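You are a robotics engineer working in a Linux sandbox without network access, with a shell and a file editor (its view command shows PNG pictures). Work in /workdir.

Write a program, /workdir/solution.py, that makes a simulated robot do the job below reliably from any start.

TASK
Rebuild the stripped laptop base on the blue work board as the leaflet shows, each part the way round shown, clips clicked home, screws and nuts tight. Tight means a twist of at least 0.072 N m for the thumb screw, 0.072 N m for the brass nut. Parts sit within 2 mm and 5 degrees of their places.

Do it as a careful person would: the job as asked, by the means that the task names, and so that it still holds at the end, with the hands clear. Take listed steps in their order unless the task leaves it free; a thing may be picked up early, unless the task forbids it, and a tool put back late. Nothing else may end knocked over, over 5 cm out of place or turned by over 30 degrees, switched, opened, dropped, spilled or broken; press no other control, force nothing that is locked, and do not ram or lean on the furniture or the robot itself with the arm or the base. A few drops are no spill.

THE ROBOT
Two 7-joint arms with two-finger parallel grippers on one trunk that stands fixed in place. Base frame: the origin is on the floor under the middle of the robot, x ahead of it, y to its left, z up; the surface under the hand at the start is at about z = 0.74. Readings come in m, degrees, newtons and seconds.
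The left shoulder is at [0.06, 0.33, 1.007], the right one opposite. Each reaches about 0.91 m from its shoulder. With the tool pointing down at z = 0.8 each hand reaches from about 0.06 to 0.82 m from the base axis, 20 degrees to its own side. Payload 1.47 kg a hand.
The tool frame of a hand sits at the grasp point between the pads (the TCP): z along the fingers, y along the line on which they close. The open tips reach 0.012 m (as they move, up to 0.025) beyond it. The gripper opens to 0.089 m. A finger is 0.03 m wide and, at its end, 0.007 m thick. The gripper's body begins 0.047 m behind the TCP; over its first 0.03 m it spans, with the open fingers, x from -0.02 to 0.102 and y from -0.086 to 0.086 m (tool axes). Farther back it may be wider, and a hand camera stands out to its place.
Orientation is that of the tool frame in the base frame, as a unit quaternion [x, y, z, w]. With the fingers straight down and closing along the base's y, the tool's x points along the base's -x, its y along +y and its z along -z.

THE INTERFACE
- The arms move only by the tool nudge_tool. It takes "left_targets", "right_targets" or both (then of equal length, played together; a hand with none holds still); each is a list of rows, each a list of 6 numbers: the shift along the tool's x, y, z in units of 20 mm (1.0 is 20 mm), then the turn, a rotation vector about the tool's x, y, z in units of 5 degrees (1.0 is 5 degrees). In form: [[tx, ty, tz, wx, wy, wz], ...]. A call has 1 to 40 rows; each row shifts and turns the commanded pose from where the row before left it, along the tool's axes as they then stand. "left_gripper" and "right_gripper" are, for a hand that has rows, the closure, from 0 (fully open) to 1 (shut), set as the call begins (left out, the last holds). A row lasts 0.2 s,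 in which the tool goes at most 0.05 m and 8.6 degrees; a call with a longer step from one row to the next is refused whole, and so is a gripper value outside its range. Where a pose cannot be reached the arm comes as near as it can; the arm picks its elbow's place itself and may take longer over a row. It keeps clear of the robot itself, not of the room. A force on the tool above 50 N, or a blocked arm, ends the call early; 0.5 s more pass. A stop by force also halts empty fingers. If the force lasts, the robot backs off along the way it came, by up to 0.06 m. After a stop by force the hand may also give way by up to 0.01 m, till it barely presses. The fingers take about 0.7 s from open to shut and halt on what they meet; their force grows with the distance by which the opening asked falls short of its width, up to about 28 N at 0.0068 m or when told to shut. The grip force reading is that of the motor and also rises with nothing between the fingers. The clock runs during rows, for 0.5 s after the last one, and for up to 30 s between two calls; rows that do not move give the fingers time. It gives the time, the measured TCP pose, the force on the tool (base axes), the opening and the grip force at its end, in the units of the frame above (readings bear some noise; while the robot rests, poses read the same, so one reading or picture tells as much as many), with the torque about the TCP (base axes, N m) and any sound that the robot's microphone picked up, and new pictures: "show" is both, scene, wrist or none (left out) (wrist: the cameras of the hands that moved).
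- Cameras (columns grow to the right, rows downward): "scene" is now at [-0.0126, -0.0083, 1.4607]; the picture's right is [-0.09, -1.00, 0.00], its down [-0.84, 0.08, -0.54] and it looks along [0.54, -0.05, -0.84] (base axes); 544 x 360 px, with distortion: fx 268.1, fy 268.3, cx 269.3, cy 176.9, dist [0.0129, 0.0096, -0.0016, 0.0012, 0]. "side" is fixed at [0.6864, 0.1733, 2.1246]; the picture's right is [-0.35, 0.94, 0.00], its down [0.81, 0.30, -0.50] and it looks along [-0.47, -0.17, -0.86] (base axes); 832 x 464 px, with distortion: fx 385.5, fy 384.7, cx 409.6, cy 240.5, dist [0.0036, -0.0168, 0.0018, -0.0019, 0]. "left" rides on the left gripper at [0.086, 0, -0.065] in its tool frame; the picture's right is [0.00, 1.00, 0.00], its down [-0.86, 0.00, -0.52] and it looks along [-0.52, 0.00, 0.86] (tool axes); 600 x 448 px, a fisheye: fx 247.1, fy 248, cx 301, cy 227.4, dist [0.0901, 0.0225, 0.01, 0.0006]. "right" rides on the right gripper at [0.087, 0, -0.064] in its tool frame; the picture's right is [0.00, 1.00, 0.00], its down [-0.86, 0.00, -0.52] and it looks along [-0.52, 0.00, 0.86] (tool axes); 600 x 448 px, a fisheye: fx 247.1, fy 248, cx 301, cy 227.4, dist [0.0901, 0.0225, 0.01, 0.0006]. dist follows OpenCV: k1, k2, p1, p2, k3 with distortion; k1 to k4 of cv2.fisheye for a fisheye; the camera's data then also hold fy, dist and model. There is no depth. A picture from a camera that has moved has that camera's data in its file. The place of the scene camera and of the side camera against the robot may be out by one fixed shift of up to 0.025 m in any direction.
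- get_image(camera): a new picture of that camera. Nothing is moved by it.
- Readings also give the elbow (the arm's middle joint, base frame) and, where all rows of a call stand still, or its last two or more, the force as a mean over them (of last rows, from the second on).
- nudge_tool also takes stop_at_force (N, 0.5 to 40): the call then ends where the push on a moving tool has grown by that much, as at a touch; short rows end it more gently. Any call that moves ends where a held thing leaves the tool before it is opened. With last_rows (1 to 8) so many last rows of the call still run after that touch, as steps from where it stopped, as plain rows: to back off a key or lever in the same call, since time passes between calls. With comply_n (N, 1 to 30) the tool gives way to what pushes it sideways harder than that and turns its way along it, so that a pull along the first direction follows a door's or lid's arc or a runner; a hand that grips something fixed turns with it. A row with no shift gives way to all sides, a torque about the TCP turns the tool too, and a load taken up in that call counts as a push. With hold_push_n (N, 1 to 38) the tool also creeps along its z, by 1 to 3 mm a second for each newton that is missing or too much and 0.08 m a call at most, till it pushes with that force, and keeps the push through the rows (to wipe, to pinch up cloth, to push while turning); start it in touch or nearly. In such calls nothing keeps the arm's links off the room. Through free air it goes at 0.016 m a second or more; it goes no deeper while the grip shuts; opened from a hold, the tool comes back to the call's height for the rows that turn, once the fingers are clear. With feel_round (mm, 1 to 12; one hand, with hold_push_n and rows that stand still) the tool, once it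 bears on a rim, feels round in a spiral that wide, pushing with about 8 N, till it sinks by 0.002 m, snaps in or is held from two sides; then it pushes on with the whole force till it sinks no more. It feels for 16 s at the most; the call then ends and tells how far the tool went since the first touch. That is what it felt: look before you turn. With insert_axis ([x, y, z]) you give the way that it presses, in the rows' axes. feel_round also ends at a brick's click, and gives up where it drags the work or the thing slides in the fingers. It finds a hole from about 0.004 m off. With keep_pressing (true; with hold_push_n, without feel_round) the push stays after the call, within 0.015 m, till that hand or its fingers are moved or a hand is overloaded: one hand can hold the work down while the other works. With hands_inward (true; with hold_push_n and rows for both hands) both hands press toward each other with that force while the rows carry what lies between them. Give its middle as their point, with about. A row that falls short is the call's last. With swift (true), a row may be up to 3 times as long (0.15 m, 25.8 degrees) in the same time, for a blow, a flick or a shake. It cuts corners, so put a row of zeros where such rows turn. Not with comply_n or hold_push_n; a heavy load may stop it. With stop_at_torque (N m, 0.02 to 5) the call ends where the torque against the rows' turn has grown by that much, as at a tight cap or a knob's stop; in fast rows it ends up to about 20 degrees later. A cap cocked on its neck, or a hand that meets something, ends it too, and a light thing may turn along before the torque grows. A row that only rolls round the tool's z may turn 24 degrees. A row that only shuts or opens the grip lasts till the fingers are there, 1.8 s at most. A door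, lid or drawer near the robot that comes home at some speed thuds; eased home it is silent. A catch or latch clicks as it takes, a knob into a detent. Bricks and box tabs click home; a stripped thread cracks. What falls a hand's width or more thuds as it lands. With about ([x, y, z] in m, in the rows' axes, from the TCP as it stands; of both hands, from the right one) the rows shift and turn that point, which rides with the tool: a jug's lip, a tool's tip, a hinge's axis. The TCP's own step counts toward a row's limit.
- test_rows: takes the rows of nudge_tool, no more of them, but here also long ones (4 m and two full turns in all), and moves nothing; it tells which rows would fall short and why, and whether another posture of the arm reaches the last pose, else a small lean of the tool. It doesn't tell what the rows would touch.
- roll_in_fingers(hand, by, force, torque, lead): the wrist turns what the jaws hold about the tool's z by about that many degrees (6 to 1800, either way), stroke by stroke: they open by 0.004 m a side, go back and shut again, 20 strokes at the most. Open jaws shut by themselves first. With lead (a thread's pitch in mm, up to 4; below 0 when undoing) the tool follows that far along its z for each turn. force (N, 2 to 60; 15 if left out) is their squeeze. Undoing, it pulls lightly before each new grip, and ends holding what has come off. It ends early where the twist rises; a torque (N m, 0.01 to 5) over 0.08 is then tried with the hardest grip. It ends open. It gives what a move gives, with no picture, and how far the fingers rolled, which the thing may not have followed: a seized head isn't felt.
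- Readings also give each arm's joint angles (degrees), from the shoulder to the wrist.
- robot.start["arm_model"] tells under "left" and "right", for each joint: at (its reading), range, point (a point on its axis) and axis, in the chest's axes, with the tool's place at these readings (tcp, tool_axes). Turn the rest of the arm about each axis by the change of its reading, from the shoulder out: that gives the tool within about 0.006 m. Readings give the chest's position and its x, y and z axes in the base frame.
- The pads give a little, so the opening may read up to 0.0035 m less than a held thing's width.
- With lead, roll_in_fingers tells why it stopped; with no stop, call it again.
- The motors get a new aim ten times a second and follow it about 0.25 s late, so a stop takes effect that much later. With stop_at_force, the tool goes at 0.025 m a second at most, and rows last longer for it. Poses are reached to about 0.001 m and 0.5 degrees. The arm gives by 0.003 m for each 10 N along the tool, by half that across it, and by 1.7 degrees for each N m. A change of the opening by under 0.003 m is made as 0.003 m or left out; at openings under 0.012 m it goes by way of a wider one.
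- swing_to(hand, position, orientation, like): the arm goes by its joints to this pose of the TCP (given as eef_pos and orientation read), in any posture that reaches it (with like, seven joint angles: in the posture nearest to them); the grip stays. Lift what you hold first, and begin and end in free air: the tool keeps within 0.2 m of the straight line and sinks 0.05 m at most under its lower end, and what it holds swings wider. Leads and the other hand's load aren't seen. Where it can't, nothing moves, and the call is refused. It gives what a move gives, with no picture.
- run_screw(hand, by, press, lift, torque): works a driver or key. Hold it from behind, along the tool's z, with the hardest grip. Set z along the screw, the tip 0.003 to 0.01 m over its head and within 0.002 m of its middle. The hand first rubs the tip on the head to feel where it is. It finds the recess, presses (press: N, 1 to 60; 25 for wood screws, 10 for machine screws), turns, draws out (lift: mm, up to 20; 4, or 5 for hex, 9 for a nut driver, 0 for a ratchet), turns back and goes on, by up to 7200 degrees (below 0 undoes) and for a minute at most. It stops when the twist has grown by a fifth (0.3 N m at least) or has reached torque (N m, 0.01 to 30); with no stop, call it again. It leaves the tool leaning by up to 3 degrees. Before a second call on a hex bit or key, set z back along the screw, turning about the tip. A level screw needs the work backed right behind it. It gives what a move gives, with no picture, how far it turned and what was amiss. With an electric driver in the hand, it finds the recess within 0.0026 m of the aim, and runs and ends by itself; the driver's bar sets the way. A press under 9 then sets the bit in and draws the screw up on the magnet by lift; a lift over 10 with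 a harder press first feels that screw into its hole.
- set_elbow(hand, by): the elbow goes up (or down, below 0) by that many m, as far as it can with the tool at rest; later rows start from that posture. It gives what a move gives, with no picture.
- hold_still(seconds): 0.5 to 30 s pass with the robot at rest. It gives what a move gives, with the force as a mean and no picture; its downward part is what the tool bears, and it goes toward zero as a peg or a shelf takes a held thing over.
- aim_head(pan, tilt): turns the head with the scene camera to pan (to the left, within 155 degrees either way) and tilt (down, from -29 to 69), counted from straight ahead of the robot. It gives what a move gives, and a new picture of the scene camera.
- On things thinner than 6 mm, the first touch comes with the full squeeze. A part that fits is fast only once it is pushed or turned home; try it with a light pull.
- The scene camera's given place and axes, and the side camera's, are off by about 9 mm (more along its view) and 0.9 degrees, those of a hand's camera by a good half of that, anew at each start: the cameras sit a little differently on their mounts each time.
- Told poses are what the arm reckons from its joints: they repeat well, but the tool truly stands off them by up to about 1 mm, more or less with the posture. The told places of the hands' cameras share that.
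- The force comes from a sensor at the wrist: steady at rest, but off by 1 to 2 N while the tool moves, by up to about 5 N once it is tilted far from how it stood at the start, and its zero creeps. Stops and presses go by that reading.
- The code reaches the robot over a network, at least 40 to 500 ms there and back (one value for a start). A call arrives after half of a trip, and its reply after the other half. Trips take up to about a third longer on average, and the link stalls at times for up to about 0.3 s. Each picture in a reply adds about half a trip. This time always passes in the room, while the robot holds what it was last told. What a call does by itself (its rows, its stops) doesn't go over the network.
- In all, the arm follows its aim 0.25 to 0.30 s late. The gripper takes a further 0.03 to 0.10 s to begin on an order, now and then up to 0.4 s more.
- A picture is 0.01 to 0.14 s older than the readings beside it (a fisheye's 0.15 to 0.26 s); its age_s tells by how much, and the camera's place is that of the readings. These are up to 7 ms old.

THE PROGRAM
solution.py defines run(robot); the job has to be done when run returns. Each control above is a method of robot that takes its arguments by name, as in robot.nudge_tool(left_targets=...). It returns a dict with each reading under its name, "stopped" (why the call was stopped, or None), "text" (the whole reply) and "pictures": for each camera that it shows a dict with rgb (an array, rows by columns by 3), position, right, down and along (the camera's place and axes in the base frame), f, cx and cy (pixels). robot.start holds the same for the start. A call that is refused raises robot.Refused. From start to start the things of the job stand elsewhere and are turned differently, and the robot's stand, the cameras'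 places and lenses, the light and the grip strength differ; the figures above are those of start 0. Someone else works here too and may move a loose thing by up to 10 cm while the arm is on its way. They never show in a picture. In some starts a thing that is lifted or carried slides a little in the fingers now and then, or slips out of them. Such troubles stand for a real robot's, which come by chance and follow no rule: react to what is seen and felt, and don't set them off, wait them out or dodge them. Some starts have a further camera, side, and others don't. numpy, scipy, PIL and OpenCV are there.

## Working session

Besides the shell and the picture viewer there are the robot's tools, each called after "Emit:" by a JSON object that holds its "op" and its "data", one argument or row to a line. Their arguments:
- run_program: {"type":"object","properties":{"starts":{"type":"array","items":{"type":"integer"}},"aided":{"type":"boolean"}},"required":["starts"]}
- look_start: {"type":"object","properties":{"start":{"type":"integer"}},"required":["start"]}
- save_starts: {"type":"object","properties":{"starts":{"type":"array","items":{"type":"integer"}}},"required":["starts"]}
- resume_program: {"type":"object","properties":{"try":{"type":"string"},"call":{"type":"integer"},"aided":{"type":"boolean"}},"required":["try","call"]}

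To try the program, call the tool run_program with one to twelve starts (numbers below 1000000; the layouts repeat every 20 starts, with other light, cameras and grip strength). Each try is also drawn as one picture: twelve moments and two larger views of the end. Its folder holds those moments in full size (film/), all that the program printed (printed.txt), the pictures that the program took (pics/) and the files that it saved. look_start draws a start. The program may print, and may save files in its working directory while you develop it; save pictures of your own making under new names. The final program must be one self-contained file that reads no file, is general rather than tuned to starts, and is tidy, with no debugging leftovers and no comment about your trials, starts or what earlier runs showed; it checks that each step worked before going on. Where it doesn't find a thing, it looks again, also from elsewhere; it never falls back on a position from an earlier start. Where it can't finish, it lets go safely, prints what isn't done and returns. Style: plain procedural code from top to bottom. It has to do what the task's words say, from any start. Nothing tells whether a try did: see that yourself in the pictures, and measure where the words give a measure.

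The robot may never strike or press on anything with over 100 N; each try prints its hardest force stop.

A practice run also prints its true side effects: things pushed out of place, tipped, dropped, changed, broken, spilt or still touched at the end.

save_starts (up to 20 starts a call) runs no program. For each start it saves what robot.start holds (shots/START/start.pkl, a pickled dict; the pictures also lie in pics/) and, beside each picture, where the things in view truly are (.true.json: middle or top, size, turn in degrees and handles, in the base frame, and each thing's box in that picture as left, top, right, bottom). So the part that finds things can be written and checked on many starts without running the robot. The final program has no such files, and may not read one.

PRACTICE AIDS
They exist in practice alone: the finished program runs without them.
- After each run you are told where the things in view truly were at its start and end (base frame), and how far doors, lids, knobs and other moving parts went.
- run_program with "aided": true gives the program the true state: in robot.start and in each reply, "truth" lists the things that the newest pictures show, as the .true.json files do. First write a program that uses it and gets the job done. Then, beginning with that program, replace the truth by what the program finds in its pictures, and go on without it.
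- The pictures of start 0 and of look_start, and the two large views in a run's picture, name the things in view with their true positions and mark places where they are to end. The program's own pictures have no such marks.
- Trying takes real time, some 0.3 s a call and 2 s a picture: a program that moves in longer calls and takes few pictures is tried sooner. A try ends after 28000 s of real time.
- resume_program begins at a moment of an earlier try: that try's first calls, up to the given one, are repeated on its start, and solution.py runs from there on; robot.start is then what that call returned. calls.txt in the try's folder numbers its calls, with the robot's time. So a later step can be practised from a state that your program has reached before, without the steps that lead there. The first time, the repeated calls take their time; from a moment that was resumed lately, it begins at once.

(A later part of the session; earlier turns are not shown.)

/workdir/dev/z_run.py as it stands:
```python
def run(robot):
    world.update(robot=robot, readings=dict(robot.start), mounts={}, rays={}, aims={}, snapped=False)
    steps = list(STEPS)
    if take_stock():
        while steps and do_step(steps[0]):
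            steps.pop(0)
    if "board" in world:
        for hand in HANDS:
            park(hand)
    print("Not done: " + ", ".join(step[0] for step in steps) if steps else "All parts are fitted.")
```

```bash
cd /workdir/dev; ls -la; cat mk.sh build.sh mkrun.py; wc -l p*.py z_run.py devhead.py
```

```text
total 108368
drwxr-xr-x 3 agent agent     4096 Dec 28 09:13 .
drwxr-xr-x 7 agent agent     4096 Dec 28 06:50 ..
-rw-r--r-- 1 agent agent     4991 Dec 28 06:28 ba.py
-rw-r--r-- 1 agent agent    16101 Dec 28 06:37 ba_left.pkl
-rw-r--r-- 1 agent agent     8445 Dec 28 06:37 ba_right.pkl
-rw-r--r-- 1 agent agent     2895 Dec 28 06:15 base.py
-rw-r--r-- 1 agent agent      182 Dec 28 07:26 build.sh
-rw-r--r-- 1 agent agent 60536164 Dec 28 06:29 cal_005_start0.pkl
-rw-r--r-- 1 agent agent 47621812 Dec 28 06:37 cal_006_start0.pkl
-rw-r--r-- 1 agent agent   904302 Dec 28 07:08 col0.pkl
-rw-r--r-- 1 agent agent  1449845 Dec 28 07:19 col1.pkl
-rw-r--r-- 1 agent agent     3184 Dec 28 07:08 colstat.py
-rw-r--r-- 1 agent agent    90632 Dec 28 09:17 core.py
-rw-r--r-- 1 agent agent     1809 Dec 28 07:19 cs2.py
-rw-r--r-- 1 agent agent     3438 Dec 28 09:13 data.py
-rw-r--r-- 1 agent agent     4037 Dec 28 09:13 devhead.py
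-rw-r--r-- 1 agent agent      406 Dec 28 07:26 e1.py
-rw-r--r-- 1 agent agent     1838 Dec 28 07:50 e2.py
-rw-r--r-- 1 agent agent    40852 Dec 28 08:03 e_run.py
-rw-r--r-- 1 agent agent     4069 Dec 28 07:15 found008_0.pkl
-rw-r--r-- 1 agent agent     4069 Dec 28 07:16 found008_2.pkl
-rw-r--r-- 1 agent agent     4069 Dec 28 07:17 found008_3.pkl
-rw-r--r-- 1 agent agent     4069 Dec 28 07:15 found008_4.pkl
-rw-r--r-- 1 agent agent     4069 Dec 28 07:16 found008_5.pkl
-rw-r--r-- 1 agent agent     4069 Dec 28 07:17 found008_9.pkl
-rw-r--r-- 1 agent agent     1762 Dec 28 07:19 gt.py
-rw-r--r-- 1 agent agent     3726 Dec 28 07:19 gt008_0.pkl
-rw-r--r-- 1 agent agent     3726 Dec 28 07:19 gt008_2.pkl
-rw-r--r-- 1 agent agent     3726 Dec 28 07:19 gt008_3.pkl
-rw-r--r-- 1 agent agent     3726 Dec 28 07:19 gt008_4.pkl
-rw-r--r-- 1 agent agent     3726 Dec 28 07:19 gt008_5.pkl
-rw-r--r-- 1 agent agent     3726 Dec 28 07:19 gt008_9.pkl
-rw-r--r-- 1 agent agent      694 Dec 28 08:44 jt.py
-rw-r--r-- 1 agent agent     4047 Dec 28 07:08 mfit.py
-rw-r--r-- 1 agent agent      121 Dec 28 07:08 mk.sh
-rw-r--r-- 1 agent agent     1460 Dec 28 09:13 mkrun.py
-rw-r--r-- 1 agent agent     1404 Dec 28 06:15 mot.py
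-rw-r--r-- 1 agent agent     4069 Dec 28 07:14 mounts008.pkl
drwxr-xr-x 2 agent agent     4096 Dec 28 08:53 old
-rw-r--r-- 1 agent agent     2898 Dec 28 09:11 p1_geom.py
-rw-r--r-- 1 agent agent    11271 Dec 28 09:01 p2_models.py
-rw-r--r-- 1 agent agent     1580 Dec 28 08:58 p2b_colour.py
-rw-r--r-- 1 agent agent     1494 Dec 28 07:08 p2c_tones.py
-rw-r--r-- 1 agent agent     8689 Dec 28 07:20 p3_fit.py
-rw-r--r-- 1 agent agent     8058 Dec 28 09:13 p4_robot.py
-rw-r--r-- 1 agent agent    16869 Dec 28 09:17 p5_look.py
-rw-r--r-- 1 agent agent     1768 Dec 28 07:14 p6_calib.py
-rw-r--r-- 1 agent agent    10234 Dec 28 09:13 p7_plan.py
-rw-r--r-- 1 agent agent    10052 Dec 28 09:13 p8_about.py
-rw-r--r-- 1 agent agent    17719 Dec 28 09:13 p9_handle.py
-rw-r--r-- 1 agent agent      973 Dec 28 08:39 rep.py
-rw-r--r-- 1 agent agent      345 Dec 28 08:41 t.py
-rw-r--r-- 1 agent agent     2238 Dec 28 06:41 t1.py
-rw-r--r-- 1 agent agent     2040 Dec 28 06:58 t2.py
-rw-r--r-- 1 agent agent      973 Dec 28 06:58 t2h.py
-rw-r--r-- 1 agent agent      628 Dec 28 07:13 tc.py
-rw-r--r-- 1 agent agent     1791 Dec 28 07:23 tf.py
-rw-r--r-- 1 agent agent     1869 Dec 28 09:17 ts.py
-rw-r--r-- 1 agent agent     3695 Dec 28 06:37 view.py
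-rw-r--r-- 1 agent agent      407 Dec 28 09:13 z_run.py
cd /workdir/dev; cat p1_geom.py p2_models.py p2b_colour.py p2c_tones.py p3_fit.py $(ls p[4-9]*.py 2>/dev/null) > core.py
cd /workdir/dev; sh mk.sh; cat core.py devhead.py $1 > ../solution.py; python -c "import ast;ast.parse(open('../solution.py').read())"; python -m pyflakes ../solution.py 2>/dev/null
"""python mkrun.py 'plan dict or ALL' [states: L=path ...] -> e_run.py   (L f: fresh start with a saved stock)"""
import sys,pickle,zlib,base64
plans=sys.argv[1]; states={}
if plans=='ALL': plans='{L: list(range(19)) for L in range(20)}'
for a in sys.argv[2:]:
    L,p=a.split('='); st=pickle.load(open('/workdir/runs/'+p,'rb'))
    st['dev']={k:st['dev'][k] for k in ('calls','pics')}
    if 'stock' in p and L.endswith('f'): st['dev']={'calls':0,'pics':0}; st['fresh']=True; st['aims']={}
    states[int(L.rstrip('f'))]=base64.b64encode(zlib.compress(pickle.dumps(st))).decode()
open('/workdir/dev/e_run.py','w').write(f"""STATES={states!r}
PLANS={plans}
def run(robot):
    L = list(STATES)[0] if len(PLANS) == 1 and STATES else layout(robot)
    begin(robot, STATES.get(L)); world["layout"] = L
    try:
        if L not in STATES:
            if not take_stock(): print("NO STOCK"); return
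            save_state("stock")
        elif world.pop("fresh", None):
            for hand in HANDS: swing(hand, parking_pose(hand, 180 - 140 * side_of(hand), 200))
        for i in PLANS[L]:
            if isinstance(i, str): exec(i); continue
            note("STEP", i, STEPS[i][0]); ok = do_step(STEPS[i]); save_state(i)
            if not ok: print("FAILED", i, STEPS[i][0]); note("FAILED", i)
            if not ok and i in (7, 10, 11): break
        for hand in HANDS: park(hand)
        note("END")
    except Exception:
        traceback.print_exc()
""")
   95 p1_geom.py
  205 p2_models.py
   32 p2b_colour.py
   31 p2c_tones.py
  152 p3_fit.py
  192 p4_robot.py
  306 p5_look.py
   33 p6_calib.py
  201 p7_plan.py
  210 p8_about.py
  364 p9_handle.py
   10 z_run.py
   50 devhead.py
 1881 total
```

```bash
cd /workdir/dev; cat p4_robot.py p7_plan.py
```

```text
# ---------------------------------------------------------------- moving the hands

HANDS = ("left", "right")
DOWN = np.diag([-1.0, 1.0, -1.0, 1.0])
FULL_GAP = 88.8
REACH = 712.0

world = {}


def ask(control, **arguments):
    reply = getattr(world["robot"], control)(**arguments)
    world["readings"].update(reply)
    world["snapped"] |= "snap" in reply["text"] or "click" in reply["text"]
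    world["aims"].pop(arguments.get("hand"), None)
    return reply


def side_of(hand):
    return 1 if hand == "left" else -1


def other_hand(hand):
    return HANDS[1 - HANDS.index(hand)]


def reading(hand, name):
    return np.array(world["readings"][f"{hand}_{name}"], float)


def tool_pose(hand):
    pose = shift(*1000 * reading(hand, "eef_pos"))
    pose[:3, :3] = Rotation.from_quat(reading(hand, "orientation")).as_matrix()
    return pose


def gap_of(hand):
    return 1000 * float(reading(hand, "finger_gap"))


def tip_length(gap):
    """How far the fingertips reach beyond the tool's point; they swing on an arc as they close."""
    return math.sqrt(54.5 ** 2 - (gap / 2 - 8.5) ** 2) - 29


def fingers(gap, margin=0.0):
    """The two fingers as solids in the tool's frame: pad, backing and link."""
    solids = []
    for half_width, inner, outer, behind, length in ((15, 0, 7, 0, 40), (11, 7, 14, 17, 43), (20, 3, 48, 45, 50)):
        end = tip_length(gap) - behind + margin
        for side in (1, -1):
            y0, y1 = sorted([side * (gap / 2 + inner - margin), side * (gap / 2 + outer + margin)])
            solids.append(box(-half_width - margin, half_width + margin, y0, y1, end - length, end, "black"))
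    return solids


def from_shoulder(hand, point):
    """Distance and bearing of a point from a hand's shoulder, seen from above."""
    x, y = np.array(point[:2]) - 1000 * np.array(world["readings"]["arm_model"][hand]["point"][0][:2])
    return math.hypot(x, y), math.degrees(math.atan2(y, x))


def wrist_angle(hand, pose):
    """The turn of the wrist that a pose needs, from 0 to 360; the wrist cannot pass from one end to the other."""
    return (yaw_of(pose @ DOWN) - from_shoulder(hand, pose[:3, 3])[1]) % 360


def present_wrist_angle(hand):
    joint = reading(hand, "joint angles")[6]
    by_joint = 180 + side_of(hand) * joint
    return by_joint + wrap(wrist_angle(hand, tool_pose(hand)) - by_joint)


def upright(hand, point, wrist):
    """The tool pointing down at a point, with the wrist at the given angle."""
    return shift(*point) @ turn("z", wrist + from_shoulder(hand, point)[1]) @ DOWN


def aim_of(hand):
    """The pose that the motors aim at. Rows count from it, and the tool stands within a millimetre of it."""
    return world["aims"].get(hand, tool_pose(hand))


def aim_after(hand, poses, text):
    """Where the motors aim after a call that was to go through these poses."""
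    tool, aim = tool_pose(hand), poses[-1]
    if "row's line" in text:
        row = min(int(re.search(r"stopped in row (\d+)", text)[1]), len(poses) - 1)
        way = unit((poses[row] - poses[row - 1])[:3, 3])
        aim = shift(*way * (way @ (tool - poses[row])[:3, 3])) @ poses[row]
        return aim if close(aim, tool, 2, 2) else tool
    if "stopped" in text or "out of reach" in text:
        return tool
    if np.linalg.norm(reading(hand, "force")) > 3 or not close(poses[-3:][0], aim, 10, 4):
        return aim if close(aim, tool, 6, 4) else tool
    off = inverse(aim) @ tool
    return aim @ shift(*0.25 * off[:3, 3]) @ spin(0.25 * rotation_of(off)) if close(aim, tool, 1.4, 1.5) else tool


def play(poses, **options):
    """One call: each hand goes from its aim, the first of its poses, through the others, one row for each."""
    for hand, mine in poses.items():
        steps = [inverse(before) @ after for before, after in zip(mine, mine[1:])]
        options[f"{hand}_targets"] = [np.round(np.r_[step[:3, 3] / 20, rotation_of(step) / 5], 6).tolist() for step in steps]
    reply = ask("nudge_tool", **options)
    for hand, mine in poses.items():
        world["aims"][hand] = tool_pose(hand) if "hold_push_n" in options else aim_after(hand, mine, reply["text"])
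    return reply


def poses_through(hand, stops, stride):
    """Poses a row apart that lead from a hand's aim through the given stops, turning the way that its wrist allows."""
    poses, wrist = [aim_of(hand)], present_wrist_angle(hand)
    for stop in stops:
        start = poses[-1]
        yaws = [yaw_of(pose @ DOWN) for pose in (start, stop)]
        leans = [rotation_of(turn("z", -yaw) @ pose @ DOWN) for yaw, pose in zip(yaws, (start, stop))]
        sweep = from_shoulder(hand, stop[:3, 3])[1] - from_shoulder(hand, start[:3, 3])[1]
        twist = wrap(yaws[1] - yaws[0])
        if abs(wrist + twist - sweep - 180) > max(192, abs(wrist - 180) + 8):
            twist -= math.copysign(360, wrist + twist - sweep - 180)
        wrist += twist - sweep
        way = stop[:3, 3] - start[:3, 3]
        count = math.ceil(max(np.linalg.norm(way) / stride, math.hypot(twist, np.linalg.norm(leans[1] - leans[0])) / 8.2, 1))
        for share in np.arange(1, count + 1) / count:
            poses.append(shift(*start[:3, 3] + share * way) @ turn("z", yaws[0] + share * twist)
                         @ spin(leans[0] + share * (leans[1] - leans[0])) @ DOWN)
    return poses


def closure(gap):
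    return float(np.clip(1 - gap / FULL_GAP, 0, 1))


def move(paths, gaps=None, stride=45.0, rest=0, **options):
    """Takes each hand through its list of stops, then rests for some rows. Returns the last reply."""
    poses = {hand: poses_through(hand, stops, stride) for hand, stops in paths.items()}
    count = max(len(mine) for mine in poses.values()) + rest
    poses = {hand: mine + mine[-1:] * (count - len(mine)) for hand, mine in poses.items()}
    options.update({f"{hand}_gripper": closure(gap) for hand, gap in (gaps or {}).items()})
    for first in range(0, count - 1, 40):
        reply = play({hand: mine[first:first + 41] for hand, mine in poses.items()}, **options)
        if reply["stopped"] or "out of reach" in reply["text"]:
            break
    return reply


def stay(hand, rows, **options):
    return play({hand: [aim_of(hand)] * (rows + 1)}, **options)


def set_gap(hand, gap):
    return stay(hand, 1, **{f"{hand}_gripper": closure(gap)})


def advance(hand, pose, force, stride=2.0):
    """Goes toward a pose till it meets a force. Returns how far short of the pose it ended."""
    move({hand: [pose]}, stride=stride, stop_at_force=force)
    return float((pose[:3, 3] - tool_pose(hand)[:3, 3]) @ pose[:3, 2])


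def withdraw(hand, distance, rest=0):
    move({hand: [aim_of(hand) @ shift(0, 0, -distance)]}, stride=8, rest=rest)


def pushed(hand, pose, depth):
    """The aim that presses straight down from a pose; under load the arm also gives outward, away from its shoulder."""
    outward = turn("z", from_shoulder(hand, pose[:3, 3])[1])[:3, 0]
    return shift(*-depth * (0.5 * outward + [0, 0, 1])) @ pose


def raise_elbow(hand):
    """Brings the elbow back over the line from shoulder to hand, if it has swung out."""
    distance, bearing = from_shoulder(hand, 1000 * reading(hand, "elbow"))
    aside = distance * math.sin(math.radians(bearing - from_shoulder(hand, tool_pose(hand)[:3, 3])[1]))
    if abs(aside) > 130 and tilt_of(tool_pose(hand) @ DOWN) < 30:
        before = tool_pose(hand)
        ask("set_elbow", hand=hand, by=0.3)
        note("elbow", hand, aside, reading(hand, "elbow"), reading(hand, "joint angles"), inverse(before) @ tool_pose(hand))


def swing(hand, pose):
    """Goes by the joints to a pose in free air, with the elbow above the line from shoulder to hand."""
    side = side_of(hand)
    like = [-side * from_shoulder(hand, pose[:3, 3])[1], 5, 0, 110, 0, 65, side * (wrist_angle(hand, pose) - 180)]
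    try:
        ask("swing_to", hand=hand, position=(pose[:3, 3] / 1000).tolist(),
            orientation=Rotation.from_matrix(pose[:3, :3]).as_quat().tolist(), like=like)
    except world["robot"].Refused:
        move({hand: [pose]})


# ---------------------------------------------------------------- what goes where, and how it is held

# The leaflet's steps: each part, what it is fitted to, and its place there.
STEPS = [
    ("fan", "base", (68, -104, 1.5)),
    ("speaker", "base", (-90, 100, 0)),
    ("speaker", "base", (-90, -100, 0)),
    ("drive", "base", (-22, 80, 0.8)),
    ("switch card", "base", (35, 85, 4.7)),
    ("port card", "base", (-25, 134, 4.7)),
    ("jack", "base", (36.3, 138.5, 0)),
    ("mainboard", "base", (-18, -58, 7)),
    ("screw", "mainboard", (-46, 80, 1.6)),
    ("screw", "mainboard", (46, -8, 1.6)),
    ("processor", "mainboard", (10, -34, 4.6)),
    ("heat sink", "mainboard", (10, -34, 8.7)),
    ("nut", "mainboard", (10, -6, 9)),
    ("nut", "mainboard", (10, -62, 9)),
    ("memory", "mainboard", (24, 38, 4.6)),
    ("memory", "mainboard", (-28, 38, 4.6)),
    ("cell", "mainboard", (-32, -59, 3.6)),
    ("radio card", "mainboard", (-34, -26, 4.6)),
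    ("battery", "base", (76, 34, 0)),
]

# How a part is lowered: the height of its guides or pegs over the seat, the force that ends the way down,
# and the greatest height over the seat at which it is let go.
ENTRIES = {
    "fan": (10, 9, 1.5), "speaker": (9, 7, 1.5), "drive": (5, 9, 2.6), "switch card": (6, 7, 1.5), "port card": (6, 7, 1.5),
    "jack": (4.5, 9, 3), "mainboard": (8, 7, 1.8), "screw": (6, 4, 3.2), "processor": (6, 4, 6), "heat sink": (14, 4, 3),
    "nut": (9, 4, 5.8), "memory": (3, 6, 1.8), "cell": (4.5, 4, 4.5), "radio card": (3.5, 4, 3.5), "battery": (7, 9, 2.6),
}

# Grips in the part's frame, the best first: x, y and height of the fingertips, bearing of the closing line, width.
GRIPS = {
    "fan": [(0, 0, 6, 90, 56)],
    "speaker": [(0, y, z, 0, 16) for z in (5.5, 8.5) for y in (0, 7, -7)] + [(0, 0, 9.7, 90, 48)],
    "drive": [(0, 0, 2.5, 90, 54), (0, 0, 4.5, 90, 54)],
    "switch card": [(0, 0, 3.2, 0, 14)],
    "port card": [(0, 4, 2.8, 90, 14)],
    "jack": [(-6, 0, 6, 90, 16), (0, -9, 7.8, 0, 14), (-10, 0, 6, 90, 16)],
    "mainboard": [(10, -34, 9.2, 90, 59)],
    "screw": [(0, 0, 6, 0, 12.3)],
    "processor": [(0, 0, -1.5, 0, 35)],
    "heat sink": [(66, -47, -3.5, 90, 10.3)],
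    "nut": [(0, 0, 4, 0, 12.4)],
    "memory": [(0, 0, 0.5, 0, 30)],
    "cell": [(0, 3, -0.3, 0, 20)],
    "radio card": [(0, 0, -0.3, 90, 30)],
    "battery": [(0, y, 9, 0, 48) for y in (0, 15, -15)],
}

# The turns about its upright axis with which a part fits equally well, with room for the fingers.
TURNS = {"speaker": (0, 180), "switch card": (0, 180), "screw": range(0, 360, 30), "nut": range(0, 360, 30)}

# Where the fingertips press a part home: bearing of the closing line, gap, and height of the part's top.
# The drive is pressed at its edges only.
PRESSES = {
    "fan": (90, 38, 10), "drive": (90, 46, 8), "jack": (0, 0, 13), "processor": (0, 0, 2.7), "memory": (90, 20, 4.2),
    "cell": (90, 0, 3.2), "radio card": (0, 0, 2.9), "battery": (90, 60, 18), "speaker": (90, 30, 13),
}

CLIPPED = ("fan", "drive", "jack", "memory", "cell", "radio card", "battery")

# How far down the fingertips go, over the seat, to turn a threaded part.
THREADED = {"screw": 3, "nut": 8}

# Parts that are held too lightly to be rubbed about on their seats.
LIGHTLY_HELD = ("processor", "heat sink", "cell", "radio card")

# How far above the board each part is likely to lie, on its pad.
RESTS = {"mainboard": 14, "memory": 8, "port card": 8, "switch card": 8, "processor": 8, "radio card": 8, "cell": 8}

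# In a hand-over, how far a thing's top stands out of the one hand, and how much of that the other takes.
OFFERED, TAKEN = 5.0, 3.8


def on_board(x, y, z):
    return carry(world["board"]["pose"], [x, y, z])


def host_of(step):
    return next(thing for thing in built() if thing["name"] == step[1])


def seat_of(step):
    return host_of(step)["pose"] @ shift(*step[2])


def all_but(thing):
    return [other for other in world["things"] if other is not thing]


def finger_points(width, gap, margin):
    """Points on the space that the fingertips sweep as they close from a gap to a width, and on the gripper's body."""
    xs = np.linspace(-15 - margin, 15 + margin, 13)
    ys = np.linspace(width / 2 + 1, gap / 2 + 7 + margin, 6)
    tip = tip_length(width)
    points = [(x, y, tip) for x in xs for y in ys] + [(x, y, tip - back) for x in xs[[0, -1]] for y in ys for back in (5, 10, 20, 30)]
    return np.array([(x, side * y, z) for x, y, z in points + [(102, 30, -45), (0, 86, -45)] for side in (1, -1)])


def crowding(tool, width, gap, obstacles):
    """A cost for fingers that would come down on or close to something."""
    cost = 0.0
    for margin, weight in ((0.5, 30), (2.5, 2)):
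        points = carry(tool, finger_points(width, gap, margin))
        depths = heights_under(points, obstacles) + 0.2 - points[:, 2]
        cost += weight * (np.clip(depths.max(), 0, 1) + np.mean(np.clip(depths, 0, 4)))
    return cost


def strain(hand, tool):
    """A cost for a pose at or beyond the limits of an arm, or with the camera near the leaflet."""
    distance = from_shoulder(hand, tool[:3, 3] - 150 * tool[:3, 2] * [1, 1, 0])[0]
    beyond = carry(inverse(world["board"]["pose"]) @ tool, [110, 0, -65])[0] - 200
    return (2 * max(distance - REACH, 0) + 0.02 * max(distance - 600, 0) + 0.04 * max(230 - distance, 0)
            + 5 * max(abs(wrist_angle(hand, tool) - 180) - 168, 0) + max(beyond, 0))


def effort(hand, tool):
    return strain(hand, tool) + abs(wrist_angle(hand, tool) - present_wrist_angle(hand)) / 90


def grip_pose(grip, flip):
    """The tool's pose in the frame of the part that it holds."""
    x, y, tip, bearing, width = grip
    return shift(x, y, tip + tip_length(width - 1)) @ turn("z", bearing + 90 + flip) @ DOWN


def best_turn(name, hand, seat, held, wrist):
    """The cost and the turn of the best way for a hand to bring a part on to its seat."""
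    ends = {angle: seat @ turn("z", angle) @ held for angle in TURNS.get(name, (0,))}
    return min((strain(hand, end) + abs(wrist_angle(hand, end) - wrist) / 90, angle) for angle, end in ends.items())


def upright_plans(thing, seat, hand):
    """Ways to take a thing from above: to put it on its seat, or else to move it to where it is better had."""
    name = thing["name"]
    spins = range(0, 360, 30) if name in ROUND else [0]
    for angle, (rank, grip), flip in itertools.product(spins, enumerate(GRIPS[name]), (0, 180)):
        pose, held = thing["pose"] @ turn("z", angle), grip_pose(grip, flip)
        cost = best_turn(name, hand, seat, held, wrist_angle(hand, pose @ held))[0]
        yield {"pose": pose, "held": held, "width": grip[4], "purpose": "put" if cost < 25 else "move", "cost": min(cost, 25) + 0.6 * rank}
        for along in (-9, 9) if name in SMALL + ROUND else ():
            yield {"pose": pose, "held": held @ shift(along, 0, 0), "width": grip[4], "purpose": "move", "cost": 26 + 0.6 * rank}


def fallen_plans(thing):
    """Ways to take a fallen thing: with its top standing out for the other hand, or else just to move it."""
    name, pose = thing["name"], thing["pose"]
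    down = -laid_flat(name, pose)[2, :3]
    inverted = down[2] > 0.5
    for angle in range(0, 360, 30 if inverted and name in ROUND else 90):
        axes = frame([0, 0, 0], down, [1, 0, 0] if inverted else [0, 0, -1]) @ turn("z", angle)
        corners = corners_of(SHAPES[name], inverse(axes))
        low, high = corners.min(0), corners.max(0)
        middle, size = (low + high) / 2, high - low
        rises = [rise for rise in (2.2, 4.2, 8.5) if rise < max(size[2] * (0.45 if name in ROUND else 0.65), 3)]
        places = [(middle[0] + along, rise, "move", 25 + rise / 3 + 3 * (angle % 180 > 0)) for along in (0, -9, 9) for rise in rises]
        if inverted:
            places.append((middle[0], OFFERED, "hand over", 0))
        elif angle == 0:
            places += [(low[0] + OFFERED + 15, rise, "hand over", rise / 3) for rise in rises]
        for x, rise, purpose, cost in places if size[1] < FULL_GAP - 4 else ():
            held = axes @ shift(x, middle[1], high[2] - rise - tip_length(size[1] - 1))
            yield {"pose": pose, "held": held, "width": size[1], "purpose": purpose, "cost": cost}


def plan_grasp(thing, seat, hands):
    """The best way to take a thing, with room for the fingers, and not one that has just failed."""
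    plans, best = [], None
    for hand in hands:
        for plan in upright_plans(thing, seat, hand) if tilt_of(thing["pose"]) < 45 else fallen_plans(thing):
            tool = plan["pose"] @ plan["held"]
            plans.append({**plan, "hand": hand, "tool": tool, "cost": plan["cost"] + effort(hand, tool)})
    obstacles = [other for other in all_but(thing) if math.dist(other["pose"][:2, 3], thing["pose"][:2, 3]) < 300]
    for plan in sorted(plans, key=lambda plan: plan["cost"]):
        for play_room, extra in ((9, 0), (6, 0.7), (3.5, 2.5)):
            gap = min(plan["width"] + play_room, FULL_GAP)
            cost = plan["cost"] + extra + sum(5 + 5 * (gap > failed_gap - 0.5) for failed, failed_gap in thing["failed"] if close(plan["tool"], failed, 2.5, 20))
            if best is None or cost < best["cost"]:
                cost += crowding(plan["tool"], plan["width"], gap, obstacles)
                if best is None or cost < best["cost"]:
                    best = {**plan, "cost": cost, "gap": gap}
    return best


def free_place(thing, hand, seat):
    """A point on the board with room round it for a thing and the fingers, within reach of both hands and near a seat."""
    hulls = [cv2.convexHull(corners_of(solids_of(other), other["pose"])[:, :2].astype(np.float32)) for other in all_but(thing)]
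    needed = 35 + max(solid["radius"] + np.linalg.norm(solid["middle"][:2]) for solid in SHAPES[thing["name"]])

    def cost(point):
        room = min(-cv2.pointPolygonTest(hull, tuple(point[:2]), True) for hull in hulls)
        strains = [strain(h, upright(h, point, 180)) for h in HANDS]
        return max(needed - room, 0) + strains[HANDS.index(hand)] + min(sum(strains), 15) + 0.03 * math.dist(point, seat[:3, 3])

    return min((on_board(x, y, -3) for x in range(-165, 91, 15) for y in range(-390, 400, 15)), key=cost)
```

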